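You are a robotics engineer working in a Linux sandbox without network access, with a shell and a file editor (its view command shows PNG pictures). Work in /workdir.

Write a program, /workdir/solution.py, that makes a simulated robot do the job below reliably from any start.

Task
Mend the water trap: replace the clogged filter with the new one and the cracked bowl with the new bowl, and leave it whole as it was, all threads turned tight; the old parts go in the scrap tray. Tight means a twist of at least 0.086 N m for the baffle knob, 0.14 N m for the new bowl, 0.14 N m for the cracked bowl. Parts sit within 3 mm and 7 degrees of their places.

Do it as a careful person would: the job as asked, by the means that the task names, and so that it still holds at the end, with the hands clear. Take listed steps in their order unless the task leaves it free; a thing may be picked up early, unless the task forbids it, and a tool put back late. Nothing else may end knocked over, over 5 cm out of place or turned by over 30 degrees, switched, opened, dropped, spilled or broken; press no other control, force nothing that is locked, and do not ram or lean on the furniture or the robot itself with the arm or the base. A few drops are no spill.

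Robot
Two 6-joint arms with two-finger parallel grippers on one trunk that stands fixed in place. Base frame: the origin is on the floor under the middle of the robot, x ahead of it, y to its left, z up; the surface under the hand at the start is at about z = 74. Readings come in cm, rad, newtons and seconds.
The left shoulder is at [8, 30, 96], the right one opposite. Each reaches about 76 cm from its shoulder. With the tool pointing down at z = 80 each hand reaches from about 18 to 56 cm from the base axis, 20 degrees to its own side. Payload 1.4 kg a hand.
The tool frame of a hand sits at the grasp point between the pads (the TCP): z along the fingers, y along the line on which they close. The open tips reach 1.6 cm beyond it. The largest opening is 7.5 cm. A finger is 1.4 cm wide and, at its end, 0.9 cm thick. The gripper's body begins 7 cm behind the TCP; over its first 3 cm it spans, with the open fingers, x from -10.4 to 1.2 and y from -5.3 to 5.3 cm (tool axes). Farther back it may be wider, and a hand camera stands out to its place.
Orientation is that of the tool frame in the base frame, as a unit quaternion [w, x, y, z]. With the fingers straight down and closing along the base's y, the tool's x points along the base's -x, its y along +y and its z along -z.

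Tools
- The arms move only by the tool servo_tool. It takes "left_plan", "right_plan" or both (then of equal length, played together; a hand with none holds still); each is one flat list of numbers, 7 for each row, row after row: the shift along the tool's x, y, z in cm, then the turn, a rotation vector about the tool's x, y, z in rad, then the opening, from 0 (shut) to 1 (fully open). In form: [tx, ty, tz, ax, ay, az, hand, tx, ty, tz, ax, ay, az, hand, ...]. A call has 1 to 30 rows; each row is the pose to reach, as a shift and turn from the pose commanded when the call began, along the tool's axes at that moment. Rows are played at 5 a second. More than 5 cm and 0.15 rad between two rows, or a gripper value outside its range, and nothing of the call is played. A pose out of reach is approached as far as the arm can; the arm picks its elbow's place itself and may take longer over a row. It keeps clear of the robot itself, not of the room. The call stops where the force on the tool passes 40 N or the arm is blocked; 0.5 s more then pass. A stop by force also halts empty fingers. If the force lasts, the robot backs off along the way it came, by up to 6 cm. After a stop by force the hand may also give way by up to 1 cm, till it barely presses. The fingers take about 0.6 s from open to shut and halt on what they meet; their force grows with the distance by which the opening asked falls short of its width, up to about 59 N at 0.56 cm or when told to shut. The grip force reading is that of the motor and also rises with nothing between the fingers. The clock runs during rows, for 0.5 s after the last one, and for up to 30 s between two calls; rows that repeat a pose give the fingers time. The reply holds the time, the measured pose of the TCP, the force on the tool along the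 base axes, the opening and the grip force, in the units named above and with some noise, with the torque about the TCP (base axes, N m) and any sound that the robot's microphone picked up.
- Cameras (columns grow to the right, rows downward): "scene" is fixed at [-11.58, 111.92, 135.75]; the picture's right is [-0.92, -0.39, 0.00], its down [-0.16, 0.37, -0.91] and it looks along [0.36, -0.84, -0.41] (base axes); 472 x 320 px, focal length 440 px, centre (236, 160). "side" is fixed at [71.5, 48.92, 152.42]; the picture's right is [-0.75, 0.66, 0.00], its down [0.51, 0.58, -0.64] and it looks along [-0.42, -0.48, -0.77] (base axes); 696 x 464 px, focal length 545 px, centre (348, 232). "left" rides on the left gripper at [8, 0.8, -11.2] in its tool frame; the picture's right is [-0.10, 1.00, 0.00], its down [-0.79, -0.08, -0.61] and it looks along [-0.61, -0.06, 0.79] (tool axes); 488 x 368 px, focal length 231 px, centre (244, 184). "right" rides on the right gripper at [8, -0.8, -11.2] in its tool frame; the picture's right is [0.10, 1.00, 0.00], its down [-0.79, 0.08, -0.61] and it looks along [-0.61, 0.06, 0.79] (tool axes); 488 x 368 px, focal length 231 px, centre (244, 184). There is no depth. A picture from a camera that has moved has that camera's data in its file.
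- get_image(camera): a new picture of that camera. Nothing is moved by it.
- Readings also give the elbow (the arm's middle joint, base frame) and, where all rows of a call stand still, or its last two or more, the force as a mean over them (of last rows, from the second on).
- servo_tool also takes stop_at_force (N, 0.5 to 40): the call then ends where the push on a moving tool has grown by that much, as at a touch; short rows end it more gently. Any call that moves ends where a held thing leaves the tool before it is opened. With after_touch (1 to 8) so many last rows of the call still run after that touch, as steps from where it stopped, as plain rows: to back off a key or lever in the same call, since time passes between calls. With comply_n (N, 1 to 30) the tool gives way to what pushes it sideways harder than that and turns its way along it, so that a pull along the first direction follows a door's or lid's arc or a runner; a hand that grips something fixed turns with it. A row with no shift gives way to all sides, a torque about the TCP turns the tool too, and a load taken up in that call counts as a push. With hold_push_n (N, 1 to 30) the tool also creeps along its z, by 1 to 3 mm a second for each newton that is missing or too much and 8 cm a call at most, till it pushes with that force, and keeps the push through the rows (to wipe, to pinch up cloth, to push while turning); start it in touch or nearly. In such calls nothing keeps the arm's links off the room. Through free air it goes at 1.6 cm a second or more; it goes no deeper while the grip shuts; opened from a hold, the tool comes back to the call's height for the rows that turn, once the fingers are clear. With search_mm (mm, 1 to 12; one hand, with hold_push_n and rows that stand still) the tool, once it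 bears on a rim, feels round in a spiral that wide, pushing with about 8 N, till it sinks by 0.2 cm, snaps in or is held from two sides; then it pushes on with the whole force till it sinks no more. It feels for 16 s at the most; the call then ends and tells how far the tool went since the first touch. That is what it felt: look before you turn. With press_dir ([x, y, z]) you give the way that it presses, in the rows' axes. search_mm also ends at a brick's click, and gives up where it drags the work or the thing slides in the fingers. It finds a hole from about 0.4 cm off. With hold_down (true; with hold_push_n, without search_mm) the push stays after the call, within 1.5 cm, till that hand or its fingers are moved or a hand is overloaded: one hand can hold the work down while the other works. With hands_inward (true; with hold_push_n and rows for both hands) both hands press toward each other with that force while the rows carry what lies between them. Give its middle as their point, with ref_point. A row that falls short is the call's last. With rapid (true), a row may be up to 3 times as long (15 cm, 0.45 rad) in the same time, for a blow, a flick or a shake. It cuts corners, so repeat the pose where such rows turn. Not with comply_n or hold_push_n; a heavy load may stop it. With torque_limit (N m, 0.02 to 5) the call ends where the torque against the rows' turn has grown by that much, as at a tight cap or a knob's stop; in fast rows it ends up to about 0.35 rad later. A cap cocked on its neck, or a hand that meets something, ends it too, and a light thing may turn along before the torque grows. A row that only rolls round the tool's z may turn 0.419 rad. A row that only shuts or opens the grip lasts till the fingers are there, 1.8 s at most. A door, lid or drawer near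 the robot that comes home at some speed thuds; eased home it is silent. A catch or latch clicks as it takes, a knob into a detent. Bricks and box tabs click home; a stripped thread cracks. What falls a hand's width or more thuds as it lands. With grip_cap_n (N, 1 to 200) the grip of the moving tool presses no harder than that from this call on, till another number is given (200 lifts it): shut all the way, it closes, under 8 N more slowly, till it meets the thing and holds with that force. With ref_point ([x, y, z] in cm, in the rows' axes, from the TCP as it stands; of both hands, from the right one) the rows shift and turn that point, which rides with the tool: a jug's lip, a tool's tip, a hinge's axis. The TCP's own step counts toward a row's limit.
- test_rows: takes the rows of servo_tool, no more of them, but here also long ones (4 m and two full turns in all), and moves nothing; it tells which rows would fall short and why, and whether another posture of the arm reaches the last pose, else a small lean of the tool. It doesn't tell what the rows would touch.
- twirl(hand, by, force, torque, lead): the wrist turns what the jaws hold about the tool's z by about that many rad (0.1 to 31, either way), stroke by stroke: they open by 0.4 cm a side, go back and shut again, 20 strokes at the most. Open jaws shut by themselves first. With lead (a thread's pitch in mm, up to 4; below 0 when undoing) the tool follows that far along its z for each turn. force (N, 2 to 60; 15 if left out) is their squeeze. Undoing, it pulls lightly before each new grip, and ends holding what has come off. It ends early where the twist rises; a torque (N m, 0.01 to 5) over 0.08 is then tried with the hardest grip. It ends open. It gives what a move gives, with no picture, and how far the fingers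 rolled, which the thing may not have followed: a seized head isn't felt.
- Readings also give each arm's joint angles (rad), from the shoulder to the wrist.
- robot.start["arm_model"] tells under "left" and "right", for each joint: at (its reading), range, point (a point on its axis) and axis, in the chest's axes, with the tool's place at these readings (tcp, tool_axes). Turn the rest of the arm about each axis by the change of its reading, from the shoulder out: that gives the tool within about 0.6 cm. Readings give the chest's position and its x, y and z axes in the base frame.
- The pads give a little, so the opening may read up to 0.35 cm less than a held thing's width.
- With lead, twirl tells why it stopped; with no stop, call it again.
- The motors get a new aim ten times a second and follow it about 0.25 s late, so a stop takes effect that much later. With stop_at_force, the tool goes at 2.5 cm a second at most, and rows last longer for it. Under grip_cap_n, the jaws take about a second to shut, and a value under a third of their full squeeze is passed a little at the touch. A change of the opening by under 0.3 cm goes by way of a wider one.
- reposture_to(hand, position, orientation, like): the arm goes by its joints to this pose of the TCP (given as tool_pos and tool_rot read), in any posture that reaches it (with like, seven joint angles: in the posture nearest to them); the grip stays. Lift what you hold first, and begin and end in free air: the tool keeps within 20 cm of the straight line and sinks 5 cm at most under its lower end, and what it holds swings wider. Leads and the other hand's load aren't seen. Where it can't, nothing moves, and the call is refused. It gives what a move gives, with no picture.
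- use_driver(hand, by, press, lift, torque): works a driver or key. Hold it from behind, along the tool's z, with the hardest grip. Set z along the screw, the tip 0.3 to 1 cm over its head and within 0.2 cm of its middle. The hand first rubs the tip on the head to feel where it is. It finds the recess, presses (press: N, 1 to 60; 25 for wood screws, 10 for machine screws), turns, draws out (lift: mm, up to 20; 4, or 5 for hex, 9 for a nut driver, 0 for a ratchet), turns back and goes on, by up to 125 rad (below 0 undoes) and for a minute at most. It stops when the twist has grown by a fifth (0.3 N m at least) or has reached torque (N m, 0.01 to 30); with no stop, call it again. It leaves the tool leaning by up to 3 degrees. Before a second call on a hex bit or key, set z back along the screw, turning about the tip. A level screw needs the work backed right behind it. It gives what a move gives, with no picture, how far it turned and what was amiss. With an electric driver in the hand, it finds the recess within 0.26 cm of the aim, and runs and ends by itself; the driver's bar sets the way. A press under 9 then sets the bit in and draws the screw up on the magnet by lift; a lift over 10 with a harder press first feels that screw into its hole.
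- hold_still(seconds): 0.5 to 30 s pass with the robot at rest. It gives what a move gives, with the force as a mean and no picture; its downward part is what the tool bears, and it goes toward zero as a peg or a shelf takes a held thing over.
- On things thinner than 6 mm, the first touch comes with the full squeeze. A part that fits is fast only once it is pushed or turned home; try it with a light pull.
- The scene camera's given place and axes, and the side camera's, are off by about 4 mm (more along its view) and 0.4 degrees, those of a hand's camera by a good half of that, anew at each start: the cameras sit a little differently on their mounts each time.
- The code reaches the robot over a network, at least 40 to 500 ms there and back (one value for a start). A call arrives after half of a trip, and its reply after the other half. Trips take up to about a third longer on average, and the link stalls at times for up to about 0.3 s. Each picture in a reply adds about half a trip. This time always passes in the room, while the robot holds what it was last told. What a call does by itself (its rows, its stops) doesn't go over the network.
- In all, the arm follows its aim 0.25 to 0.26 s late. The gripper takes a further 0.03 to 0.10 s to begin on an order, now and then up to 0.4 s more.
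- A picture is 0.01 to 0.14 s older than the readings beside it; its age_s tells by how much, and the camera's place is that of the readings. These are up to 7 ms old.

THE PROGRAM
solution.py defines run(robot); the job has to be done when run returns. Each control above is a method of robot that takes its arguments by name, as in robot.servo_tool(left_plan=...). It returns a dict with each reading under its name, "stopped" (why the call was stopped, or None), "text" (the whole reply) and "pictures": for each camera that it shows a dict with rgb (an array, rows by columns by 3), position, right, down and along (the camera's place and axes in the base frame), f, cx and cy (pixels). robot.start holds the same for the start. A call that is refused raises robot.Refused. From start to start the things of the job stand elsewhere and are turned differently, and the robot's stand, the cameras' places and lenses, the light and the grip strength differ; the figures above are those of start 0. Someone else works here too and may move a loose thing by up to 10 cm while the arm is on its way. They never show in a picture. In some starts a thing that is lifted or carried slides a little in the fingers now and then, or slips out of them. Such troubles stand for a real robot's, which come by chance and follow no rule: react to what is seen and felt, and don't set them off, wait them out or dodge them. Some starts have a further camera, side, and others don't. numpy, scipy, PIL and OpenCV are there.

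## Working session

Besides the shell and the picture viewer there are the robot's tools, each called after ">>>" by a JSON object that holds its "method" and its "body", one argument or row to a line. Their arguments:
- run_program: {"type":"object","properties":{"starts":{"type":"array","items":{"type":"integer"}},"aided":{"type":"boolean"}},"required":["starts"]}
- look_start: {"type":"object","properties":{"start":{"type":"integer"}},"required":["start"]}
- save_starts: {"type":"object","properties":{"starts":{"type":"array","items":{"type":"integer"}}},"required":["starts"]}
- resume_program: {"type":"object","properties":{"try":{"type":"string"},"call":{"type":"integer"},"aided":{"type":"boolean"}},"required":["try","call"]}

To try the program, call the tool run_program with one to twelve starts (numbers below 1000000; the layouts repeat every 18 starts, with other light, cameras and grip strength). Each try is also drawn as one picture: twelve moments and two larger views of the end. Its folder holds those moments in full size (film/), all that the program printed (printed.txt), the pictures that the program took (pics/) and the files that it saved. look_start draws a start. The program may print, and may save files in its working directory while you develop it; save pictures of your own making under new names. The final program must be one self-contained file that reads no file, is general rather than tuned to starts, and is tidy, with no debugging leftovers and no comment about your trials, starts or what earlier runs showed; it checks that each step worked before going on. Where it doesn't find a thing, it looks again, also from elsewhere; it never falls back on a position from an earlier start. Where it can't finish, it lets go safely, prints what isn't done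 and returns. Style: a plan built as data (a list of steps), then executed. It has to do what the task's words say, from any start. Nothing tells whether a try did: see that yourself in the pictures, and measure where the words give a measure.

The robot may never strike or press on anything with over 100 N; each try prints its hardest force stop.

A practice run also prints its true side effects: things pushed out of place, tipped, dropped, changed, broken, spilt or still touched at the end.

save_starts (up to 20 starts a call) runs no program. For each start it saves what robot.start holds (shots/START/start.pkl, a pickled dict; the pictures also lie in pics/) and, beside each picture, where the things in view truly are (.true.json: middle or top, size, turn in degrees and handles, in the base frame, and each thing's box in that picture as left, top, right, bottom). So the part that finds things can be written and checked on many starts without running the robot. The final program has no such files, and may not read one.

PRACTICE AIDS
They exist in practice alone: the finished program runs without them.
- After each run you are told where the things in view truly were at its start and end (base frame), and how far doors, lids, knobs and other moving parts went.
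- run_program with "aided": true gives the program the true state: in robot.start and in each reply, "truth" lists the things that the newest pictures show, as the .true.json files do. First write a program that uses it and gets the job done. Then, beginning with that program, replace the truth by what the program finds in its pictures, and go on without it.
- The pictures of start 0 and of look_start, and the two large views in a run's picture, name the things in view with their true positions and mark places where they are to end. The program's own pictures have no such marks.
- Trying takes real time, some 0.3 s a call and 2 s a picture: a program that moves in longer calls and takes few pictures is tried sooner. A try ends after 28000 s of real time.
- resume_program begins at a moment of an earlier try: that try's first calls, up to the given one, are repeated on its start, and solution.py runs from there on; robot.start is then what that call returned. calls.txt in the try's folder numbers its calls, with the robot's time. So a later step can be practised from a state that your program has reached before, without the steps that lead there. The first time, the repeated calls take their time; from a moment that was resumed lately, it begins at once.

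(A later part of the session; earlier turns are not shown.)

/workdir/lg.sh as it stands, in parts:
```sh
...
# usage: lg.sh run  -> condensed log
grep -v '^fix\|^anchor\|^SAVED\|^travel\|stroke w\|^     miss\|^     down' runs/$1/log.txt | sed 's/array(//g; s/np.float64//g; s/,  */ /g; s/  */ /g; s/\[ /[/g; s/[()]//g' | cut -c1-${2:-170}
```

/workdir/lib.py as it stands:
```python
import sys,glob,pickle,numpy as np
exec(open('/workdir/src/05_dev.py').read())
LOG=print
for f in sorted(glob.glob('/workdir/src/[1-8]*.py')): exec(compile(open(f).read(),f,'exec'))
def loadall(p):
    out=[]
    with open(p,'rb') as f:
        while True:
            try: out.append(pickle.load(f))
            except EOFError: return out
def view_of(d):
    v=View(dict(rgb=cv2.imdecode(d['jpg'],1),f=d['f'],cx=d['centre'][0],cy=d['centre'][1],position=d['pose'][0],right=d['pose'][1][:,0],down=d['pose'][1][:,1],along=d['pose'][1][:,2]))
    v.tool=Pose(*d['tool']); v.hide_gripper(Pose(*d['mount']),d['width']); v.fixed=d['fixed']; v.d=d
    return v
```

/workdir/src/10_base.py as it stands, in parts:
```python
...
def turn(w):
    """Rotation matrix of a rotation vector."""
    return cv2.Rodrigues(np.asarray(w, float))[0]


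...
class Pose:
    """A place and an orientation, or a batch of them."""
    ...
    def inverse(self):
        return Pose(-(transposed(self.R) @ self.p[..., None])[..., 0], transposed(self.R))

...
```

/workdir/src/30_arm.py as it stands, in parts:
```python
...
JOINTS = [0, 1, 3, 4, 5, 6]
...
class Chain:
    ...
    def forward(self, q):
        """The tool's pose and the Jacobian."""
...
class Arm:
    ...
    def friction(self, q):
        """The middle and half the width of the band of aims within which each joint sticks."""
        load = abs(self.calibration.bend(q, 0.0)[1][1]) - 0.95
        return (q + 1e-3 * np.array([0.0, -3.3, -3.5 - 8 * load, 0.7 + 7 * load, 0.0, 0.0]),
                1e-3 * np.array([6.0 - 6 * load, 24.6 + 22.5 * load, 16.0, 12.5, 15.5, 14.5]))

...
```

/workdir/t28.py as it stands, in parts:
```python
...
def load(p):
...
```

>>> {"method": "run_program", "body": {
  "starts": [202,203,204,205,206,207,208,209,210,211,212,213],
  "aided": true
}}

```text
start 202: the simulator could not run this start; take another

start 203: the simulator could not run this start; take another

start 204: the program ran to its end; ended at 2733 s after 750 calls; force stops 0; side effects: trap head tipped; trap head was pushed out of place; picture: runs/041_start204/film.png
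truly, at the start (base frame, cm): new filter middle [38.6, 3.2, 76.2], turned -84.0 degrees; new bowl middle [36.9, 26.2, 76.1], turned 1.0 degrees; cracked bowl middle [45.5, 1.5, 81.6], turned -90.0 degrees; scrap tray top [46.0, -13.0, 75.4], turned -90.0 degrees; scrap tray middle [46.0, -13.0, 76.2], turned -90.0 degrees; water trap head middle [45.0, 1.5, 78.7], turned -90.0 degrees; repair board middle [50.5, 0.0, 75.0], turned -90.0 degrees
truly, at the end (base frame, cm): new filter middle [38.1, 2.1, 76.2], turned -70.0 degrees; new bowl middle [36.9, 26.2, 76.1], turned 1.0 degrees; cracked bowl middle [43.7, -0.5, 78.4], turned -153.0 degrees; scrap tray top [46.0, -13.0, 75.4], turned -90.0 degrees; scrap tray middle [46.0, -13.0, 76.2], turned -90.0 degrees
Trouble while trying to unscrew the cracked bowl: the fingers missed what they were to turn
Trouble while trying to unscrew the cracked bowl: not found: cracked bowl
Trouble while trying to unscrew the cracked bowl: not found: cracked bowl
Trouble while trying to unscrew the cracked bowl: not found: cracked bowl
Trouble while trying to unscrew the cracked bowl: not found: cracked bowl
Trouble while trying to unscrew the cracked bowl: not found: cracked bowl
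Trouble while trying to unscrew the cracked bowl: not found: cracked bowl
Not done: unscrew the cracked bowl; put the cracked bowl in the scrap tray; unscrew the baffle knob; set the baffle knob aside; put the clogged filter in the scrap tray; measure the bare stud; put the new filter on the stud; put the baffle knob on the stud; screw the baffle knob tight; put the new bowl on the trap; screw the new bowl tight; check that the old parts are in the tray

start 205: the program ran to its end; ended at 1495 s after 469 calls; force stops 0; side effects: none; picture: runs/041_start205/film.png
truly, at the start (base frame, cm): new filter middle [50.3, 5.5, 76.2], turned 138.0 degrees; new bowl middle [42.8, 6.7, 78.6], turned 139.0 degrees; cracked bowl middle [40.5, -8.5, 81.6], turned -90.0 degrees; scrap tray top [41.0, -23.0, 75.4], turned -90.0 degrees; scrap tray middle [41.0, -23.0, 76.2], turned -90.0 degrees; water trap head middle [40.0, -8.5, 78.7], turned -90.0 degrees; repair board middle [45.5, -10.0, 75.0], turned -90.0 degrees
truly, at the end (base frame, cm): swirl vane middle [40.5, -8.5, 78.6], turned -91.0 degrees; new filter middle [40.5, -8.5, 80.4], turned -118.0 degrees; baffle knob middle [40.5, -8.5, 82.3], turned 0.0 degrees; new bowl middle [40.5, -8.5, 81.6], turned 140.0 degrees; clogged filter middle [38.4, -21.7, 76.6], turned -29.0 degrees; cracked bowl middle [45.0, -23.0, 79.0], turned -12.0 degrees; scrap tray top [41.0, -23.0, 75.4], turned -90.0 degrees; scrap tray middle [41.0, -23.0, 76.2], turned -90.0 degrees; water trap head middle [40.1, -8.5, 78.7], turned -91.0 degrees
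The water trap is mended.

start 206: the simulator could not run this start; take another

start 207: the simulator could not run this start; take another

start 208: the program ran to its end; ended at 1601 s after 510 calls; force stops 0; side effects: none; picture: runs/041_start208/film.png
truly, at the start (base frame, cm): new filter middle [52.6, 8.3, 76.2], turned -35.0 degrees; new bowl middle [56.5, 0.7, 78.6], turned -156.0 degrees; cracked bowl middle [45.5, -8.5, 81.6], turned -90.0 degrees; scrap tray top [46.0, -23.0, 75.4], turned -90.0 degrees; water trap head middle [45.0, -8.5, 78.7], turned -90.0 degrees; scrap tray middle [46.0, -23.0, 76.2], turned -90.0 degrees; repair board middle [50.5, -10.0, 75.0], turned -90.0 degrees
truly, at the end (base frame, cm): new filter middle [45.5, -8.5, 80.4], turned -51.0 degrees; baffle knob middle [45.5, -8.5, 82.3], turned -13.0 degrees; new bowl middle [45.5, -8.5, 81.6], turned -158.0 degrees; clogged filter middle [43.8, -21.9, 76.6], turned 61.0 degrees; cracked bowl middle [48.1, -23.0, 79.0], turned -88.0 degrees; scrap tray top [46.0, -23.0, 75.4], turned -90.0 degrees; scrap tray middle [46.0, -23.0, 76.2], turned -90.0 degrees
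Trouble while trying to put the new bowl on the trap: the new bowl slid in the fingers and needs a new grip
The water trap is mended.

start 209: the program ran to its end; ended at 1420 s after 462 calls; force stops 0; side effects: none; picture: runs/041_start209/film.png
truly, at the start (base frame, cm): new filter middle [41.1, 9.8, 76.2], turned -179.0 degrees; new bowl middle [30.2, 24.4, 78.6], turned -152.0 degrees; cracked bowl middle [30.5, 6.5, 81.6], turned -90.0 degrees; scrap tray top [31.0, -8.0, 75.4], turned -90.0 degrees; scrap tray middle [31.0, -8.0, 76.2], turned -90.0 degrees; water trap head middle [30.0, 6.5, 78.7], turned -90.0 degrees; repair board middle [35.5, 5.0, 75.0], turned -90.0 degrees; trap leaflet middle [63.8, 4.3, 87.3], turned -88.0 degrees
truly, at the end (base frame, cm): new filter middle [30.4, 6.5, 80.4], turned 180.0 degrees; baffle knob middle [30.5, 6.5, 82.3], turned -34.0 degrees; new bowl middle [30.5, 6.5, 81.6], turned -152.0 degrees; clogged filter middle [28.5, -9.5, 76.6], turned -120.0 degrees; cracked bowl middle [35.2, -8.0, 79.0], turned -52.0 degrees; scrap tray top [31.0, -8.0, 75.4], turned -90.0 degrees; scrap tray middle [31.0, -8.0, 76.2], turned -90.0 degrees; water trap head middle [30.0, 6.5, 78.7], turned -91.0 degrees
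The water trap is mended.

start 210: the program ran to its end; ended at 1592 s after 497 calls; force stops 0; side effects: none; picture: runs/041_start210/film.png
truly, at the start (base frame, cm): new filter middle [45.7, 6.8, 76.2], turned 124.0 degrees; new bowl middle [35.7, 12.7, 78.6], turned 142.0 degrees; cracked bowl middle [35.5, -3.5, 81.6], turned -90.0 degrees; scrap tray top [36.0, -18.0, 75.4], turned -90.0 degrees; scrap tray middle [36.0, -18.0, 76.2], turned -90.0 degrees; water trap head middle [35.0, -3.5, 78.7], turned -90.0 degrees; repair board middle [40.5, -5.0, 75.0], turned -90.0 degrees; trap leaflet middle [70.0, -5.3, 87.3], turned -95.0 degrees
truly, at the end (base frame, cm): swirl vane middle [35.4, -3.5, 78.6], turned -92.0 degrees; new filter middle [35.5, -3.5, 80.4], turned 118.0 degrees; baffle knob middle [35.5, -3.5, 82.3], turned 157.0 degrees; new bowl middle [35.5, -3.5, 81.6], turned 141.0 degrees; clogged filter middle [38.5, -18.1, 76.6], turned -90.0 degrees; cracked bowl middle [32.2, -17.9, 79.0], turned 89.0 degrees; scrap tray top [36.0, -18.0, 75.4], turned -90.0 degrees; scrap tray middle [36.0, -18.0, 76.2], turned -90.0 degrees
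The water trap is mended.

start 211: the program ran to its end; ended at 1511 s after 482 calls; force stops 0; side effects: none; picture: runs/041_start211/film.png
truly, at the start (base frame, cm): new filter middle [28.2, 8.3, 76.2], turned 106.0 degrees; new bowl middle [26.8, 29.5, 77.6], turned -112.0 degrees; cracked bowl middle [35.5, 6.5, 81.6], turned -90.0 degrees; scrap tray top [36.0, -8.0, 75.4], turned -90.0 degrees; scrap tray middle [36.0, -8.0, 76.2], turned -90.0 degrees; water trap head middle [35.0, 6.5, 78.7], turned -90.0 degrees; repair board middle [40.5, 5.0, 75.0], turned -90.0 degrees; trap leaflet middle [70.1, 4.6, 87.3], turned -87.0 degrees
truly, at the end (base frame, cm): swirl vane middle [35.5, 6.5, 78.6], turned -92.0 degrees; new filter middle [35.5, 6.5, 80.4], turned 118.0 degrees; baffle knob middle [35.5, 6.5, 82.3], turned -4.0 degrees; new bowl middle [35.5, 6.5, 81.6], turned -127.0 degrees; clogged filter middle [39.0, -8.2, 76.6], turned 16.0 degrees; cracked bowl middle [32.4, -8.0, 79.0], turned 124.0 degrees; scrap tray top [36.0, -8.0, 75.4], turned -90.0 degrees; scrap tray middle [36.0, -8.0, 76.2], turned -90.0 degrees; water trap head middle [35.0, 6.5, 78.7], turned -91.0 degrees
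The water trap is mended.

start 212: the program ran to its end; ended at 1675 s after 485 calls; force stops 0; side effects: none; picture: runs/041_start212/film.png
truly, at the start (base frame, cm): new filter middle [21.6, 27.6, 75.2], turned -87.0 degrees; new bowl middle [28.7, 23.0, 78.6], turned 38.0 degrees; cracked bowl middle [30.5, 6.5, 81.6], turned -90.0 degrees; scrap tray top [31.0, -8.0, 75.4], turned -90.0 degrees; scrap tray middle [31.0, -8.0, 76.2], turned -90.0 degrees; water trap head middle [30.0, 6.5, 78.7], turned -90.0 degrees; repair board middle [35.5, 5.0, 75.0], turned -90.0 degrees; trap leaflet middle [66.8, 4.8, 87.3], turned -86.0 degrees
truly, at the end (base frame, cm): new filter middle [30.5, 6.5, 80.4], turned -85.0 degrees; baffle knob middle [30.5, 6.5, 82.3], turned 34.0 degrees; new bowl middle [30.5, 6.5, 81.6], turned 36.0 degrees; clogged filter middle [28.6, -6.7, 76.6], turned -134.0 degrees; cracked bowl middle [35.2, -7.8, 79.0], turned 47.0 degrees; scrap tray top [31.0, -8.0, 75.4], turned -90.0 degrees; scrap tray middle [31.0, -8.0, 76.2], turned -90.0 degrees; water trap head middle [30.1, 6.5, 78.7], turned -91.0 degrees
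The water trap is mended.

start 213: the simulator could not run this start; take another
```

```bash
cd /workdir && ls runs | tail -13; sed -n 1,140p runs/041_start204/log.txt | sed 's/array(//g; s/np.float64//g; s/,  */ /g; s/  */ /g; s/\[ /[/g; s/[()]//g' | cut -c1-190
```

```text
040_start63
041_start202
041_start203
041_start204
041_start205
041_start206
041_start207
041_start208
041_start209
041_start210
041_start211
041_start212
041_start213
===== 0 find the trap the tray and the new parts
SAVED 0 at call 0 t=0 cpu 1
travel left [-21. 42. 23.] yaw -0.0 lift 1 short 0.00
travel right [-3. -2. 15.] yaw -0.0 lift 1 short 0.00
fix right pw 0.78 n 615 surprise 1 [0.39 0.21 -0.17] [-0.4 -2.02 0.94]
travel right [-3. -8. 15.] yaw 0.9 lift 1 short 0.00
fix right pw 0.57 n 396 surprise 0 [0.01 -0. -0.05] [-0.1 -0.12 0.12]
travel right [-12. -7. 18.] yaw -0.2 lift 1 short 0.00
fix right pw 0.63 n 192 surprise 10 [-0.02 0.04 -0.31] [0.52 -0.63 0.15]
anchor [7.92 0. 0. ] [2688.85 2696.73 2972.82]
travel right [-7.92 -14. 16. ] yaw -0.5 lift 1 short 0.00
fix right pw 0.90 n 623 surprise 2 [0.05 0.06 0.23] [0.22 -0.03 -0.02]
travel right [-8.92 -28. 17. ] yaw 0.6 lift 1 short 0.00
no fix right pw 0.45
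travel right [-21.92 -27. 20. ] yaw -0.1 lift 1 short 0.00
fix right pw 0.57 n 70 surprise 384 [-0.11 1.5 2.58] [2.67 6.51 1.5 ]
no fix right pw 0.57
travel right [-22.92 -20. 17. ] yaw -1.2 lift 1 short 0.00
fix right pw 0.51 n 182 surprise 2 [0. -0.05 0.32] [-0.13 0.11 -0.03]
travel right [-23.92 -12. 17. ] yaw 1.4 lift 1 short 0.00
fix right pw 0.54 n 175 surprise 1 [0.05 0. 0.06] [0.22 -0.21 -0.05]
anchor [0. 0. 0.] [2869.43 2879.71 3185.51]
travel right [-28.92 -42. 23. ] yaw -0.0 lift 1 short 0.00
travel left [-10.92 2. 15. ] yaw -0.0 lift 1 short 0.00
fix left pw 0.81 n 609 surprise 1 [0.36 -0.4 -0.12] [0.17 -2.65 1.08]
travel left [-10.92 8. 15. ] yaw -0.9 lift 1 short 0.00
fix left pw 0.73 n 832 surprise 0 [0.05 -0.02 0.02] [-0.07 -0.15 -0.08]
travel left [-19.92 7. 18. ] yaw 0.2 lift 1 short 0.00
fix left pw 0.65 n 182 surprise 5 [-0.01 -0.13 0.24] [0.48 0.36 0.2 ]
anchor [0. 0. 0.] [2837.27 2929.06 3093.52]
travel left [-7.92 14. 16. ] yaw 0.5 lift 1 short 0.00
fix left pw 0.82 n 949 surprise 3 [0.05 -0.05 -0.03] [-0.35 -0.22 -0.07]
travel left [-8.92 28. 17. ] yaw -0.6 lift 1 short 0.00
fix left pw 0.58 n 260 surprise 1 [0.12 -0.04 -0.04] [-0.29 0.07 0.01]
travel left [-21.92 27. 20. ] yaw 0.1 lift 1 short 0.00
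fix left pw 0.50 n 180 surprise 1 [-0.11 0.02 0. ] [0.05 -0.18 0.03]
travel left [-22.92 20. 17. ] yaw 1.2 lift 1 short 0.00
fix left pw 0.54 n 538 surprise 2 [-0.09 -0.03 -0.11] [0.07 -0.23 0.04]
travel left [-23.92 12. 17. ] yaw -1.4 lift 1 short 0.00
fix left pw 0.70 n 657 surprise 2 [0.03 0.08 -0.05] [-0.17 -0.2 0.04]
anchor [0. 0. 0.] [2927.91 2966.31 3187.29]
spot cracked bowl 1.36 [-4.96 1.57 2.92] [0. 0. 1.] E[0.06 0.08 -0.11] t0
spot scrap tray 1.92 [-4.56 -13.25 -0.02] [0.02 0. 1. ] E[-0.03 -0.24 -0.02] t0
spot new bowl 0.69 [-13.46 22.7 1.02] [-0.03 1. -0.04] E[0.03 0.08 -0.2 ] t92
spot new filter 1.73 [-11.96 3.21 0.09] [0. -0. 1.] E[-0.06 0.01 0.09] t0
===== 1 unscrew the cracked bowl
SAVED 1 at call 37 t=94 cpu 55
travel left [-4.96 1.57 13.95] yaw -2.6 lift 1 short 0.00
fix left pw 0.85 n 1106 surprise 1 [0.06 -0.11 -0.02] [-0.07 0.02 -0.02]
travel left [-4.96 1.57 13.95] yaw 1.4 lift 2 short 0.00
fix left pw 0.78 n 813 surprise 1 [0.01 -0.07 -0.01] [-0.09 -0.04 -0.03]
spot scrap tray 0.00 None None
spot new bowl 0.00 None None
 gauge cracked bowl q 0.51 shown 2.00 [-0. -0.08 3.06] [-0.01 0. ] 'E[0.01 0. 0.04] t0'
strokes left -0.1 -2.6135950201882414 1.4364049798117444
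travel left [-5.13 1.31 12.8 ] yaw 0.9 lift 1 short 0.00
fix left pw 0.77 n 1147 surprise 1 [-0.07 -0.04 0.01] [-0.04 0.04 0.04]
fix left pw 0.93 n 1131 surprise 1 [0. -0.04 0.01] [-0.08 0.01 -0.02]
 stroke w 4.04 rolled 0.79 [-0.21 0.04 -0.09] lag 18 [-0.08 0.08 -0.04]
 [51 servo_tool t=163] None ["left hand out of reach approached as far as the arm can: row 1 row 1: the arm can't take that pose from this posture; short by 0.0 cm and 0.052 rad"]
 stroke w 4.03 rolled 3.75 [0.15 -0.12 0.09] lag 42 [0.0 -0.08 -0.07]
fix left pw 0.92 n 950 surprise 7 [0.02 -0.21 -0.06] [-0.17 -0.17 -0.14]
 stroke w 4.04 rolled 3.75 [0.14 -0.1 0.19] lag 35 [0.04 -0.05 -0.04]
fix left pw 0.91 n 958 surprise 3 [-0.02 -0.15 -0.05] [-0.05 -0.06 -0.11]
 stroke w 4.03 rolled 4.03 [0.32 -0.38 1.31] lag 41 [0.16 -0.09 -0.08]
fix left pw 0.88 n 886 surprise 5 [-0.03 -0.19 0. ] [-0.06 -0.03 -0.15]
fix left pw 0.85 n 834 surprise 4 [-0.08 -0.12 0.02] [0.02 0.01 -0.02]
 head 314 [0.05 -0.01 1.2 ] risen 0.400 still 0.431 rise [0.58 -0.36 3.12] E[-0.39 0.8 -4.35] t2
 stroke w 4.23 rolled 4.03 [-0.17 -0.46 0.36] lag 40 [-0.03 -0.06 -0.07]
fix left pw 0.88 n 915 surprise 1 [-0.02 -0.07 -0.09] [0.01 0.02 -0.04]
fix left pw 0.84 n 835 surprise 12 [-0.07 -0.16 0.07] [-0.05 -0.12 -0.11]
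 head 188 [0.15 -0.04 1.2 ] risen 0.478 still 0.521 rise [0.6 -0.34 2.63] E[-0.79 0.4 -3.85] t23
TROUBLE unscrew the cracked bowl the fingers missed what they were to turn 
===== 1 unscrew the cracked bowl
SAVED 1 at call 89 t=279 cpu 64
travel left [-4.99 1.5 13.95] yaw -2.6 lift 1 short 0.00
fix left pw 0.80 n 1062 surprise 3 [0.11 0.03 -0.06] [0.06 0.22 0.06]
travel left [-4.99 1.5 13.95] yaw 1.4 lift 1 short 0.00
fix left pw 0.80 n 738 surprise 2 [-0.02 0.03 -0.02] [0.15 0.13 -0.05]
spot new filter 0.00 None None
spot scrap tray 0.00 None None
spot new filter 0.00 None None
spot new bowl 0.00 None None
 gauge cracked bowl q 0.14 shown 1.98 [-0.06 0.35 2.76] [-0. -0.01] 'E[1.73 2.32 2.93] t87'
search cracked bowl [-4.99 1.5 0. ]
travel left [-4.99 1.5 14.5 ] yaw 1.4 lift 1 short 0.00
fix left pw 0.72 n 687 surprise 3 [0.04 -0.04 0.01] [-0.06 -0.03 -0.01]
travel left [-4.99 1.5 14.5 ] yaw -2.6 lift 1 short 0.00
fix left pw 0.85 n 1029 surprise 2 [0.1 -0.01 -0.05] [0.07 0.1 -0.01]
 gauge cracked bowl q 0.15 shown 2.00 [-0.12 0.23 3.31] [0.01 0.01] 'E[1.73 2.28 3.49] t87'
spot cracked bowl 0.00 None None
travel left [-10.92 2. 15. ] yaw -0.0 lift 1 short 0.00
fix left pw 0.84 n 503 surprise 1 [-0.04 0.04 0. ] [0.13 -0.07 -0.04]
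travel left [-10.92 8. 15. ] yaw -0.9 lift 1 short 0.00
fix left pw 0.74 n 975 surprise 1 [0.02 0.06 0.01] [0.12 -0.04 -0.04]
travel left [-19.92 7. 18. ] yaw 0.2 lift 1 short 0.00
fix left pw 0.64 n 133 surprise 2 [-0.06 0.05 0.02] [0.1 -0.05 0.15]
anchor [0. 0. 0.] [2771.26 2865.89 3032.08]
travel left [-7.92 14. 16. ] yaw 0.5 lift 1 short 0.00
fix left pw 0.82 n 910 surprise 1 [-0.05 0.04 0.02] [-0.05 -0.04 -0.07]
travel left [-8.92 28. 17. ] yaw -0.6 lift 1 short 0.00
fix left pw 0.56 n 212 surprise 1 [0.01 0.08 0.05] [-0.09 0.04 0. ]
travel left [-21.92 27. 20. ] yaw 0.1 lift 1 short 0.00
no fix left pw 0.43
travel left [-22.92 20. 17. ] yaw 1.2 lift 1 short 0.00
fix left pw 0.55 n 527 surprise 1 [-0.07 -0. 0.01] [0.14 -0.01 0.1 ]
travel left [-23.92 12. 17. ] yaw -1.4 lift 1 short 0.00
fix left pw 0.74 n 653 surprise 1 [0.02 0.06 -0.02] [-0.04 -0.02 0.11]
anchor [0. 0. 0.] [2799.04 2842.34 3063.68]
travel left [-28.92 42. 23. ] yaw -0.0 lift 1 short 0.00
travel right [-10.92 -2. 15. ] yaw -0.0 lift 1 short 0.00
fix right pw 0.80 n 551 surprise 0 [-0.04 0.02 0.01] [0.01 -0.07 -0.03]
travel right [-10.92 -8. 15. ] yaw 0.9 lift 1 short 0.00
fix right pw 0.59 n 432 surprise 1 [-0.02 -0.04 0.07] [0. 0.15 0.04]
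travel right [-19.92 -7. 18. ] yaw -0.2 lift 1 short 0.00
fix right pw 0.64 n 218 surprise 2 [-0.05 -0.05 0.14] [-0.11 0.09 0.03]
anchor [0. 0. 0.] [2673.66 2692.74 2975.86]
travel right [-7.92 -14. 16. ] yaw -0.5 lift 1 short 0.00
fix right pw 0.89 n 596 surprise 1 [0.02 -0. -0.05] [0.1 -0. 0.01]
travel right [-8.92 -28. 17. ] yaw 0.6 lift 1 short 0.00
fix right pw 0.53 n 126 surprise 229 [0.36 0.36 -0.96] [5.62 1.05 0.37]
no fix right pw 0.53
travel right [-21.92 -27. 20. ] yaw -0.1 lift 1 short 0.00
no fix right pw 0.56
travel right [-22.92 -20. 17. ] yaw -1.2 lift 1 short 0.00
fix right pw 0.45 n 166 surprise 1 [-0.02 -0. 0.13] [-0.09 0.14 -0.01]
travel right [-23.92 -12. 17. ] yaw 1.4 lift 1 short 0.00
fix right pw 0.47 n 174 surprise 0 [0.02 -0.02 -0.05] [0.03 -0.08 -0.04]
anchor [0. 0. 0.] [2814.61 2815.27 3127.6 ]
spot cracked bowl 0.00 None None
travel right [-13.92 -11. 15. ] yaw -0.6 lift 1 short 0.00
fix right pw 0.75 n 464 surprise 0 [-0.02 -0.01 0.04] [-0.04 0.05 0.04]
travel right [-13.92 -17. 15. ] yaw 0.3 lift 1 short 0.00
fix right pw 0.50 n 183 surprise 1 [0.04 0. 0.03] [0.07 0.13 0.04]
travel right [-22.92 -16. 18. ] yaw -0.8 lift 1 short 0.00
fix right pw 0.55 n 174 surprise 0 [0.01 -0.02 0.07] [0.01 0.01 0. ]
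anchor [0. 0. 0.] [2443.71 2471.27 2604.68]
travel right [-10.92 -23. 16. ] yaw -1.1 lift 1 short 0.00
fix right pw 0.51 n 215 surprise 1 [-0.06 -0.01 -0.13] [0.07 0.05 -0. ]
travel right [-11.92 -37. 17. ] yaw -0.0 lift 1 short 0.00
```

View /workdir/runs/041_start204/film.png

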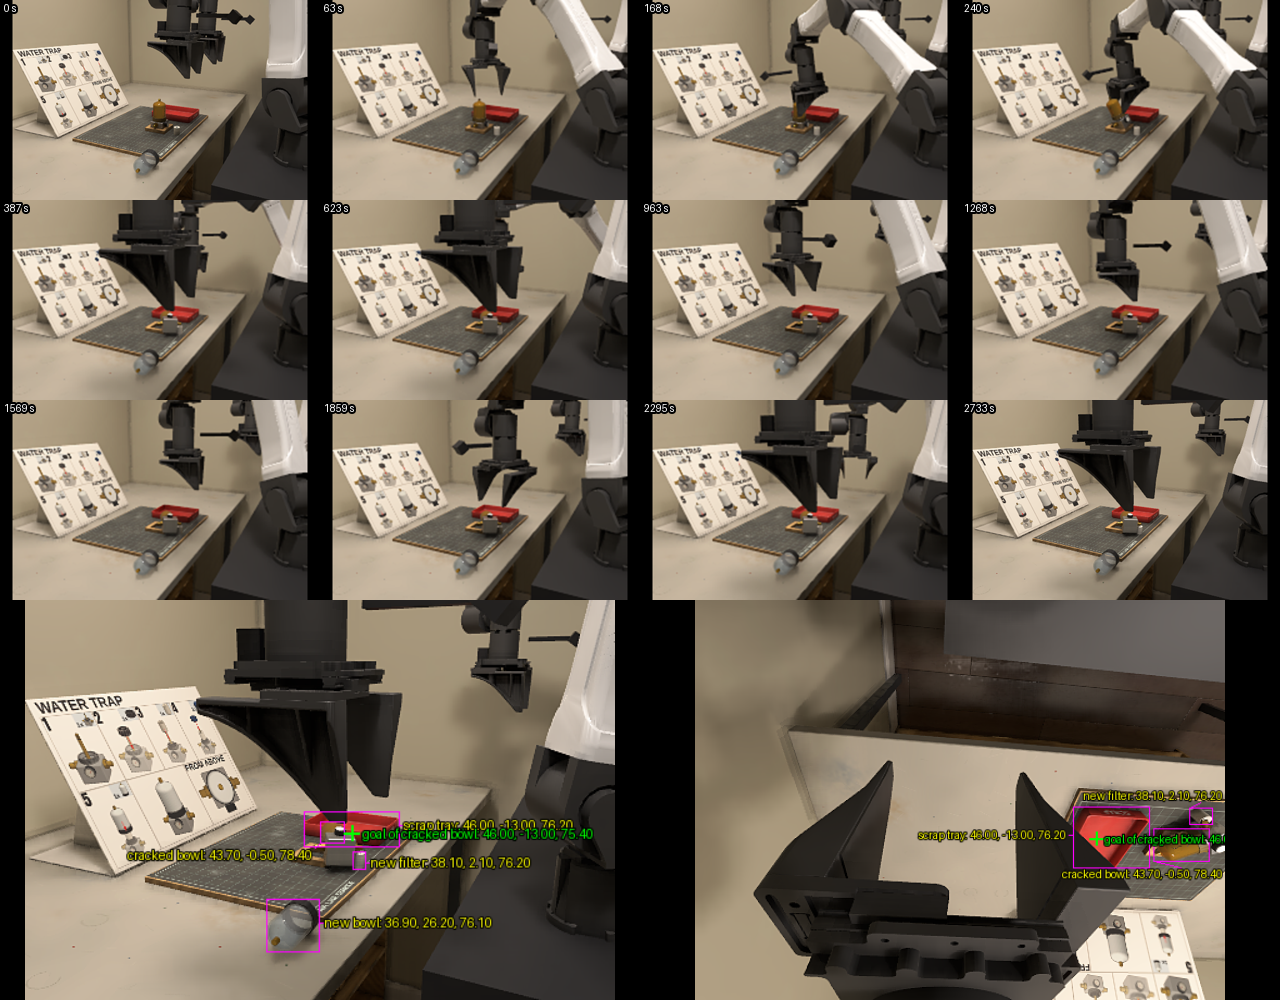

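```bash
cd /workdir && ls -la runs/041_start202 runs/041_start213 | head -30; python3 - <<'E'
from lib import *
C = loadall('runs/041_start204/calls.pkl')
for n,name,k,r in C:
    if 41<=n<=88:
        p=k.get('left_plan'); P=np.array(p).reshape(-1,7) if p else None
        print(n,name[:5],len(P) if p else '', P[-1] if p else '', {a:b for a,b in k.items() if not a.endswith('plan')} if p else '', r['stopped'], 'w',r['left_width'], np.array(r['left_tool_pos']), np.array(r['left_joint angles']), np.array(r['left_ft_force']))
E
```

```text
runs/041_start202:
total 9036
drwxr-xr-x   4 agent agent    4096 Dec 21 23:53 .
drwxr-xr-x 111 agent agent    4096 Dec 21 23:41 ..
drwxr-xr-x   2 agent agent   20480 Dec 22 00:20 .link
-rw-r--r--   1 agent agent  379697 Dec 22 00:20 calls.pkl
-rw-r--r--   1 agent agent   17663 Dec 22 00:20 log.txt
drwxr-xr-x   2 agent agent    4096 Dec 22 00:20 pics
-rw-r--r--   1 agent agent       0 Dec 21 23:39 printed.txt
-rw-r--r--   1 agent agent  121415 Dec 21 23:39 solution.py
-rw-r--r--   1 agent agent   31757 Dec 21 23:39 state_0_0.pkl
-rw-r--r--   1 agent agent   35716 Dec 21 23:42 state_1_37.pkl
-rw-r--r--   1 agent agent   37196 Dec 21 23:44 state_2_75.pkl
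-rw-r--r--   1 agent agent   37451 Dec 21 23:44 state_3_82.pkl
-rw-r--r--   1 agent agent   38674 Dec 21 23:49 state_4_168.pkl
-rw-r--r--   1 agent agent   38208 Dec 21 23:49 state_5_175.pkl
-rw-r--r--   1 agent agent   39181 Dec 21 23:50 state_6_195.pkl
-rw-r--r--   1 agent agent   39268 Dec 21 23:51 state_7_199.pkl
-rw-r--r--   1 agent agent   40086 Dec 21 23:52 state_8_233.pkl
-rw-r--r--   1 agent agent   41017 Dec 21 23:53 state_9_274.pkl
-rw-r--r--   1 agent agent 8280118 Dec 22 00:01 views.pkl

runs/041_start213:
total 8328
drwxr-xr-x   4 agent agent    4096 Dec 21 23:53 .
drwxr-xr-x 111 agent agent    4096 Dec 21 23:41 ..
drwxr-xr-x   2 agent agent   20480 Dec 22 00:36 .link
-rw-r--r--   1 agent agent  386190 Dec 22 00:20 calls.pkl
-rw-r--r--   1 agent agent   17204 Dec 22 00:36 log.txt
drwxr-xr-x   2 agent agent    4096 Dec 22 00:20 pics
41 servo 18 [-3.75 -1.53  5.74 -0.12  0.04 -1.25  1.  ] {} None w 7.48 [45.19  2.02 88.51] [0.52 0.89 0.   0.94 1.37 1.54 1.89] [-4.6  2.2  0.9]
43 servo 11 [ 0.17  0.13  0.48  0.03 -0.13  0.5   0.78] {} None w 5.92 [45.4   1.94 87.91] [0.55 1.01 0.   0.72 1.45 1.65 1.47] [-7.4  5.3 -1.2]
45 servo 5 [ 0.57 -0.63 -0.36  0.06  0.03 -0.02  0.78] {} None w 5.92 [45.33  1.55 86.26] [0.56 1.   0.   0.8  1.36 1.63 1.47] [ 7.2 -4.2  0.5]
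46 servo 7 [-0.06  0.78  7.15 -0.06 -0.03 -0.01  0.78] {} None w 5.92 [45.34  1.7  81.98] [0.56 1.02 0.   0.93 1.22 1.65 1.48] [0.  0.2 1.6]
48 servo 21 [-0.25 -0.41 -2.98  0.25 -0.04  1.94  0.78] {} None w 5.92 [45.23  2.1  81.8 ] [ 0.63  1.12  0.    0.74  1.23  1.5  -0.38] [ 7.8 -5.8 -1.3]
49 servo 3 [0. 0. 0. 0. 0. 0. 0.] {'grip_cap_n': 27.0} None w 4.04 [45.23  2.08 81.82] [ 0.63  1.12  0.    0.74  1.23  1.5  -0.38] [ 5.1 -3.3  0.2]
50 servo 19 [ 0.25  0.86 -0.11 -0.11 -0.01 -0.84  0.  ] {} None w 4.04 [45.21  2.07 81.85] [0.59 1.12 0.   0.74 1.23 1.58 0.38] [ 5.  -3.  -0.1]
51 servo 3 [0.   0.   0.   0.   0.   0.   0.78] {} None w 5.85 [45.13  2.   81.83] [0.59 1.13 0.   0.74 1.23 1.58 0.38] [-2.5  0.3 -0.1]
52 servo 24 [-0.02  0.28  0.1   0.24  0.02  2.3   0.78] {} None w 5.85 [46.08  2.17 81.73] [ 0.65  1.05  0.    0.88  1.32  1.44 -1.86] [ 6.5 -4.5 -0.5]
53 servo 3 [0. 0. 0. 0. 0. 0. 0.] {'grip_cap_n': 20.0} None w 4.03 [46.12  2.17 81.8 ] [ 0.65  1.05  0.    0.88  1.31  1.44 -1.87] [ 5.2 -3.5  0.5]
54 servo 30 [-0.19  0.2  -0.16  0.27  0.02  2.73  0.  ] {} None w 4.03 [45.56  1.52 82.12] [0.55 1.07 0.   0.83 1.3  1.63 1.54] [ 7.4 -6.1  0.4]
55 servo 6 [ 1.16  0.36 -0.16 -0.04  0.03 -0.25  0.  ] {} None w 4.03 [45.46  1.29 82.13] [0.56 1.04 0.   0.89 1.31 1.62 1.81] [ 5.7 -4.6 -0.5]
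56 servo 3 [0.   0.   0.   0.   0.   0.   0.78] {} None w 5.83 [45.42  1.32 82.1 ] [0.56 1.04 0.   0.89 1.31 1.62 1.82] [ 6.4 -3.2 -0.9]
58 servo 30 [-0.56 -0.32  0.13 -0.25  0.   -2.64  0.78] {} None w 5.83 [45.58  2.37 81.89] [ 0.65  1.06  0.    0.86  1.32  1.42 -1.67] [ 7.3 -4.4 -0.6]
59 servo 5 [ 0.86 -0.28 -0.15  0.03  0.03  0.16  0.78] {} None w 5.83 [45.86  2.46 81.86] [ 0.65  1.04  0.    0.89  1.32  1.44 -1.86] [ 3.6 -2.3 -0.5]
60 servo 3 [0. 0. 0. 0. 0. 0. 0.] {'grip_cap_n': 20.0} None w 4.06 [46.12  2.27 82.02] [ 0.65  1.04  0.    0.89  1.31  1.44 -1.87] [ 3.1 -2.8 -0.5]
61 servo 30 [-0.26  0.32 -0.1   0.27  0.02  2.73  0.  ] {} None w 4.04 [45.52  1.57 82.34] [0.55 1.06 0.   0.84 1.29 1.63 1.52] [ 5.9 -4.5  0. ]
62 servo 6 [ 1.14  0.33 -0.16 -0.04  0.03 -0.25  0.  ] {} None w 4.04 [45.44  1.36 82.34] [0.56 1.04 0.   0.88 1.31 1.62 1.82] [ 6.2 -3.4 -0.3]
63 servo 3 [0.   0.   0.   0.   0.   0.   0.78] {} None w 5.84 [45.29  1.43 82.33] [0.56 1.04 0.   0.89 1.32 1.62 1.82] [ 6.9 -3.7 -0.7]
65 servo 30 [-0.72 -0.36  0.14 -0.24  0.   -2.6   0.78] {} None w 5.84 [45.63  2.3  82.03] [ 0.65  1.06  0.    0.86  1.32  1.43 -1.7 ] [ 6.7 -5.  -0.5]
66 servo 6 [ 0.9  -0.23 -0.12  0.04  0.02  0.26  0.78] {} None w 5.84 [46.01  2.36 82.07] [ 0.64  1.03  0.    0.91  1.32  1.45 -2.01] [ 6.2 -5.   0. ]
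67 servo 3 [0. 0. 0. 0. 0. 0. 0.] {'grip_cap_n': 20.0} None w 4.01 [46.1   2.28 82.12] [ 0.64  1.02  0.    0.92  1.31  1.45 -2.02] [-0.1  0.   0.3]
68 servo 30 [-0.34  0.56 -0.17  0.28  0.03  2.7   0.  ] {} None w 4.03 [45.26  1.45 83.49] [0.56 1.06 0.   0.81 1.33 1.62 1.44] [ 4.3 -3.9  2.9]
69 servo 8 [ 1.29  0.38 -0.13 -0.08  0.03 -0.49  0.  ] {} None w 4.03 [45.67  1.1  83.5 ] [0.56 1.   0.   0.9  1.32 1.61 1.96] [ 6.8 -4.2  2.3]
71 servo 4 [ 0.02 -1.09 -2.83  0.02  0.01  0.02  0.  ] {} None w 4.03 [46.29  0.87 86.55] [0.56 1.04 0.   0.7  1.48 1.61 1.95] [-7.9  4.8 -2.8]
73 servo 8 [-0.04 -0.2   1.16  0.02  0.   -0.    0.  ] {} None w 4.03 [46.34  0.85 85.14] [0.56 1.04 0.   0.78 1.41 1.61 1.95] [ 1.3 -1.  -1.4]
74 servo 3 [0.   0.   0.   0.   0.   0.   0.78] {} None w 5.79 [46.41  0.8  85.15] [0.56 1.04 0.   0.78 1.41 1.61 1.95] [ 2.9 -1.5  0.9]
75 servo 30 [-0.33  0.36  1.63 -0.28  0.01 -2.72  0.78] {} None w 5.8 [46.06  1.56 82.7 ] [ 0.65  1.05  0.    0.84  1.27  1.41 -1.46] [ 5.  -3.2  0.1]
76 servo 8 [ 1.18 -0.43 -0.14  0.08  0.03  0.49  0.78] {} None w 5.79 [46.2   2.34 82.16] [ 0.64  1.01  0.    0.94  1.29  1.45 -2.01] [ 3.8 -3.3 -1.3]
77 servo 3 [0. 0. 0. 0. 0. 0. 0.] {'grip_cap_n': 20.0} None w 4.23 [46.09  2.71 82.22] [ 0.64  1.    0.    0.95  1.3   1.45 -2.02] [ 6.3 -4.8  0.3]
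78 servo 30 [-0.42  0.57 -0.22  0.28  0.03  2.7   0.  ] {} None w 4.23 [45.59  1.23 82.63] [0.56 1.07 0.   0.81 1.29 1.62 1.44] [ 5.4 -5.2 -0.5]
79 servo 8 [ 1.27  0.37 -0.12 -0.08  0.03 -0.49  0.  ] {} None w 4.23 [45.22  1.1  82.55] [0.56 1.   0.   0.94 1.29 1.6  1.96] [ 5.6 -4.1 -0.4]
81 servo 4 [ 0.1  -0.84 -1.79  0.01  0.01  0.02  0.  ] {} None w 4.23 [45.92  0.93 85.12] [0.56 1.01 0.   0.82 1.39 1.6  1.96] [-6.1  3.5 -3.8]
83 servo 7 [ 0.26  0.24  1.91 -0.02  0.02 -0.    0.  ] {} None w 4.23 [45.96  0.87 84.32] [0.56 1.01 0.   0.86 1.35 1.59 1.95] [ 1.  -1.1 -0.2]
84 servo 3 [0.   0.   0.   0.   0.   0.   0.78] {} None w 5.79 [45.93  0.84 84.31] [0.56 1.01 0.   0.86 1.35 1.59 1.95] [-2.8  1.4  1.3]
85 servo 30 [-0.74 -0.19  0.37 -0.24  0.04 -2.72  0.78] {} None w 5.79 [46.17  1.75 81.92] [ 0.65  1.06  0.    0.84  1.27  1.41 -1.49] [ 6.3 -4.1 -1. ]
86 servo 8 [ 1.17 -0.43 -0.15  0.08  0.03  0.49  0.78] {} None w 5.79 [46.35  2.33 81.9 ] [ 0.64  1.02  0.    0.94  1.29  1.45 -2.01] [ 6.7 -5.3 -0.5]
87 servo 3 [0. 0. 0. 0. 0. 0. 0.] {'grip_cap_n': 20.0} None w 0.0 [46.2   2.53 81.92] [ 0.64  1.01  0.    0.94  1.29  1.45 -2.02] [ 3.3 -2.4 -1.5]
88 servo 3 [0.   0.   0.   0.   0.   0.   0.48] {} None w 3.59 [46.16  2.45 81.83] [ 0.64  1.02  0.    0.94  1.29  1.45 -2.02] [-2.4  0.8  0.1]
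```

```bash
cd /workdir && cat > t45.py <<'E'
from lib import *
run, hand, lo, hi = sys.argv[1], sys.argv[2], int(sys.argv[3]), int(sys.argv[4])
import types
m = types.ModuleType('<run_path>'); m.__dict__.update(globals()); sys.modules['<run_path>'] = m
job = pickle.load(open('runs/%s/state_0_0.pkl' % run, 'rb'))[0]
arm = [a for a in job.arms if a.name == hand][0]
print('range', arm.chain.low, arm.chain.high)
C = loadall('runs/%s/calls.pkl' % run)
cmd = arm.chain.forward(arm.q)[0]; qa = arm.q.copy()
for n,name,k,r in C:
    p = k.get(hand + '_plan')
    q = np.array(r[hand + '_joint angles'])[JOINTS]
    if p:
        P = np.array(p).reshape(-1, 7)
        cmd = cmd @ Pose(P[-1, :3], turn(P[-1, 3:6]))
        qa = arm.chain.inverse(cmd, q)
    if r['stopped']: cmd = arm.chain.forward(q)[0]
    if lo <= n <= hi:
        mid, slack = arm.friction(q)
        print(n, len(P), 'q', q, 'lead', np.round(1000 * (qa - mid)), 'slack', np.round(1000*slack), 'z %.2f' % r[hand + '_tool_pos'][2], np.array(r[hand + '_ft_force']))
E
python3 t45.py 041_start204 left 38 88; grep -c 'out of reach' runs/0{36,37,38,41}*/log.txt | grep -v ':0'; nproc; free -m
```

```text
range [-2.58 -1.54  0.24 -1.54  0.03 -2.06] [3.02 2.06 3.05 1.54 3.11 2.06]
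38 23 q [ 0.69  0.9   0.89  1.39  1.55 -1.94] lead [ -4.  19.   0.   4.  12. -11.] slack [ 5. 29. 16. 12. 16. 14.] z 88.82 [-5.7  5.3 -0.9]
40 30 q [0.58 0.81 0.93 1.37 1.54 0.68] lead [ -6. -23.   3.  -5.  -6.  34.] slack [ 5. 28. 16. 12. 16. 14.] z 91.95 [ 6.2 -3.   0.9]
41 18 q [0.52 0.89 0.94 1.37 1.54 1.89] lead [ -5.  25.   3.  -9. -11.  16.] slack [ 5. 29. 16. 12. 16. 14.] z 88.51 [-4.6  2.2  0.9]
43 11 q [0.55 1.01 0.72 1.45 1.65 1.47] lead [  9.  22.  -1.   0.  10. -13.] slack [ 5. 30. 16. 12. 16. 14.] z 87.91 [-7.4  5.3 -1.2]
45 5 q [0.56 1.   0.8  1.36 1.63 1.47] lead [  8. -27.  20. -15.  -8.   5.] slack [ 5. 30. 16. 12. 16. 14.] z 86.26 [ 7.2 -4.2  0.5]
46 7 q [0.56 1.02 0.93 1.22 1.65 1.48] lead [  7.  28.  26. -25.  12.   9.] slack [ 5. 30. 16. 12. 16. 14.] z 81.98 [0.  0.2 1.6]
48 21 q [ 0.63  1.12  0.74  1.23  1.5  -0.38] lead [  6. -27.   6.  -6. -13. -15.] slack [ 4. 31. 16. 12. 16. 14.] z 81.80 [ 7.8 -5.8 -1.3]
49 3 q [ 0.63  1.12  0.74  1.23  1.5  -0.38] lead [  4. -29.   8.  -8. -14. -12.] slack [ 4. 31. 16. 12. 16. 14.] z 81.82 [ 5.1 -3.3  0.2]
50 19 q [0.59 1.12 0.74 1.23 1.58 0.38] lead [ -6. -32.  16. -18.  16.  18.] slack [ 4. 31. 16. 12. 16. 14.] z 81.85 [ 5.  -3.  -0.1]
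51 3 q [0.59 1.13 0.74 1.23 1.58 0.38] lead [ -8. -35.  17. -19.  17.  20.] slack [ 4. 31. 16. 12. 16. 14.] z 81.83 [-2.5  0.3 -0.1]
52 24 q [ 0.65  1.05  0.88  1.32  1.44 -1.86] lead [  5. -93. 131. -92.  26.  21.] slack [ 5. 30. 16. 12. 16. 14.] z 81.73 [ 6.5 -4.5 -0.5]
53 3 q [ 0.65  1.05  0.88  1.31  1.44 -1.87] lead [  5. -89. 128. -88.  22.  26.] slack [ 5. 30. 16. 12. 16. 14.] z 81.80 [ 5.2 -3.5  0.5]
54 30 q [0.55 1.07 0.83 1.3  1.63 1.54] lead [ -5. -99. 142. -97.  32.  52.] slack [ 5. 30. 16. 12. 16. 14.] z 82.12 [ 7.4 -6.1  0.4]
55 6 q [0.56 1.04 0.89 1.31 1.62 1.81] lead [  5. -94. 134. -82.   4.  48.] slack [ 5. 30. 16. 12. 16. 14.] z 82.13 [ 5.7 -4.6 -0.5]
56 3 q [0.56 1.04 0.89 1.31 1.62 1.82] lead [  5. -92. 133. -82.   4.  41.] slack [ 5. 30. 16. 12. 16. 14.] z 82.10 [ 6.4 -3.2 -0.9]
58 30 q [ 0.65  1.06  0.86  1.32  1.42 -1.67] lead [ 12. -87. 117. -95.   9.  -3.] slack [ 5. 30. 16. 12. 16. 14.] z 81.89 [ 7.3 -4.4 -0.6]
59 5 q [ 0.65  1.04  0.89  1.32  1.44 -1.86] lead [  4. -89. 122. -90.  26.  20.] slack [ 5. 30. 16. 12. 16. 14.] z 81.86 [ 3.6 -2.3 -0.5]
60 3 q [ 0.65  1.04  0.89  1.31  1.44 -1.87] lead [  4. -84. 118. -78.  26.  27.] slack [ 5. 30. 16. 12. 16. 14.] z 82.02 [ 3.1 -2.8 -0.5]
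61 30 q [0.55 1.06 0.84 1.29 1.63 1.52] lead [ -6. -85. 125. -80.  29.  70.] slack [ 5. 30. 16. 12. 16. 14.] z 82.34 [ 5.9 -4.5  0. ]
62 6 q [0.56 1.04 0.88 1.31 1.62 1.82] lead [  5. -91. 134. -83.   1.  41.] slack [ 5. 30. 16. 12. 16. 14.] z 82.34 [ 6.2 -3.4 -0.3]
63 3 q [0.56 1.04 0.89 1.32 1.62 1.82] lead [  5. -89. 130. -89.   3.  41.] slack [ 5. 30. 16. 12. 16. 14.] z 82.33 [ 6.9 -3.7 -0.7]
65 30 q [ 0.65  1.06  0.86  1.32  1.43 -1.7 ] lead [  9. -91. 127. -98.  13. -11.] slack [ 5. 30. 16. 12. 16. 14.] z 82.03 [ 6.7 -5.  -0.5]
66 6 q [ 0.64  1.03  0.91  1.32  1.45 -2.01] lead [ -1. -88. 124. -90.  22.  22.] slack [ 5. 29. 16. 12. 16. 14.] z 82.07 [ 6.2 -5.   0. ]
67 3 q [ 0.64  1.02  0.92  1.31  1.45 -2.02] lead [  1. -81. 116. -79.  24.  29.] slack [ 5. 29. 16. 12. 16. 14.] z 82.12 [-0.1  0.   0.3]
68 30 q [0.56 1.06 0.81 1.33 1.62 1.44] lead [  -8.  -75.  141. -123.   38.   50.] slack [ 5. 30. 16. 12. 16. 14.] z 83.49 [ 4.3 -3.9  2.9]
69 8 q [0.56 1.   0.9  1.32 1.61 1.96] lead [  7. -69. 133. -83.   9.  47.] slack [ 5. 29. 16. 12. 16. 14.] z 83.50 [ 6.8 -4.2  2.3]
71 4 q [0.56 1.04 0.7  1.48 1.61 1.95] lead [   2.  -77.  166. -124.    7.   23.] slack [ 5. 30. 16. 12. 16. 14.] z 86.55 [-7.9  4.8 -2.8]
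73 8 q [0.56 1.04 0.78 1.41 1.61 1.95] lead [   3.  -83.  162. -126.   13.   27.] slack [ 5. 30. 16. 12. 16. 14.] z 85.14 [ 1.3 -1.  -1.4]
74 3 q [0.56 1.04 0.78 1.41 1.61 1.95] lead [   1.  -82.  162. -123.   15.   27.] slack [ 5. 30. 16. 12. 16. 14.] z 85.15 [ 2.9 -1.5  0.9]
75 30 q [ 0.65  1.05  0.84  1.27  1.41 -1.46] lead [  7. -77. 122. -93.  20. -10.] slack [ 5. 30. 16. 12. 16. 14.] z 82.70 [ 5.  -3.2  0.1]
76 8 q [ 0.64  1.01  0.94  1.29  1.45 -2.01] lead [ -1. -84. 114. -85.  24.  19.] slack [ 5. 29. 16. 12. 16. 14.] z 82.16 [ 3.8 -3.3 -1.3]
77 3 q [ 0.64  1.    0.95  1.3   1.45 -2.02] lead [  2. -80. 107. -92.  17.  26.] slack [ 5. 29. 16. 12. 16. 14.] z 82.22 [ 6.3 -4.8  0.3]
78 30 q [0.56 1.07 0.81 1.29 1.62 1.44] lead [  -8. -104.  154. -112.   42.   50.] slack [ 5. 30. 16. 12. 16. 14.] z 82.63 [ 5.4 -5.2 -0.5]
79 8 q [0.56 1.   0.94 1.29 1.6  1.96] lead [  5. -84. 115. -78.  19.  45.] slack [ 5. 29. 16. 12. 16. 14.] z 82.55 [ 5.6 -4.1 -0.4]
81 4 q [0.56 1.01 0.82 1.39 1.6  1.96] lead [  3. -64. 110. -92.  14.  19.] slack [ 5. 30. 16. 12. 16. 14.] z 85.12 [-6.1  3.5 -3.8]
83 7 q [0.56 1.01 0.86 1.35 1.59 1.95] lead [   0.  -46.  124. -106.   -4.   22.] slack [ 5. 30. 16. 12. 16. 14.] z 84.32 [ 1.  -1.1 -0.2]
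84 3 q [0.56 1.01 0.86 1.35 1.59 1.95] lead [   2.  -47.  125. -108.   -2.   24.] slack [ 5. 30. 16. 12. 16. 14.] z 84.31 [-2.8  1.4  1.3]
85 30 q [ 0.65  1.06  0.84  1.27  1.41 -1.49] lead [  9. -89. 126. -98.  15.  13.] slack [ 5. 30. 16. 12. 16. 14.] z 81.92 [ 6.3 -4.1 -1. ]
86 8 q [ 0.64  1.02  0.94  1.29  1.45 -2.01] lead [ -0. -88. 124. -88.  23.  21.] slack [ 5. 29. 16. 12. 16. 14.] z 81.90 [ 6.7 -5.3 -0.5]
87 3 q [ 0.64  1.01  0.94  1.29  1.45 -2.02] lead [  2. -86. 118. -95.  21.  26.] slack [ 5. 29. 16. 12. 16. 14.] z 81.92 [ 3.3 -2.4 -1.5]
88 3 q [ 0.64  1.02  0.94  1.29  1.45 -2.02] lead [ -0. -88. 120. -95.  23.  26.] slack [ 5. 29. 16. 12. 16. 14.] z 81.83 [-2.4  0.8  0.1]
runs/037_start100/log.txt:1
runs/037_start104/log.txt:1
runs/037_start105/log.txt:1
runs/041_start204/log.txt:1
2
               total        used        free      shared  buff/cache   available
Mem:            3987         446        3326          13         483        3540
Swap:              0           0           0
```

```bash
cd /workdir && grep -h -B1 -A1 'out of reach' runs/0{2,3,4}*/log.txt | grep 'out of reach' | cut -c1-260 | sed 's/hand out of reach approached as far as the arm can//' | tail -30; grep -n 'out of reach' runs/0{2,3,4}*/log.txt | cut -d: -f1 | uniq -c
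```

```text
   [188 servo_tool t=522] None ["left hand out of reach, approached as far as the arm can: row 22 (row 22: the arm would meet the robot's body; short by 0.4 cm and 0.017 rad)"]
   [181 servo_tool t=499] None ["left hand out of reach, approached as far as the arm can: row 3 (row 3: the arm would meet the robot's body; short by 0.6 cm and 0.0 rad)"]
   [244 servo_tool t=652] None ["left hand out of reach, approached as far as the arm can: row 22 (row 22: the arm would meet the robot's body; short by 0.4 cm and 0.017 rad)"]
   [42 servo_tool t=121] None ["right hand out of reach, approached as far as the arm can: row 1 (row 1: the arm can't take that pose from this posture; short by 0.0 cm and 0.052 rad)"]
   [188 servo_tool t=574] None ["left hand out of reach, approached as far as the arm can: row 23 (row 23: the arm would meet the robot's body; short by 0.3 cm and 0.017 rad)"]
   [373 servo_tool t=1007] None ["right hand out of reach, approached as far as the arm can: row 1 (row 1: the arm can't take that pose from this posture; short by 0.0 cm and 0.07 rad)"]
   [51 servo_tool t=163] None ["left hand out of reach, approached as far as the arm can: row 1 (row 1: the arm can't take that pose from this posture; short by 0.0 cm and 0.052 rad)"]
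      1 runs/031_start14/log.txt
      1 runs/034_start15/log.txt
      1 runs/035_start14/log.txt
      1 runs/037_start100/log.txt
      1 runs/037_start104/log.txt
      1 runs/037_start105/log.txt
      1 runs/041_start204/log.txt
```

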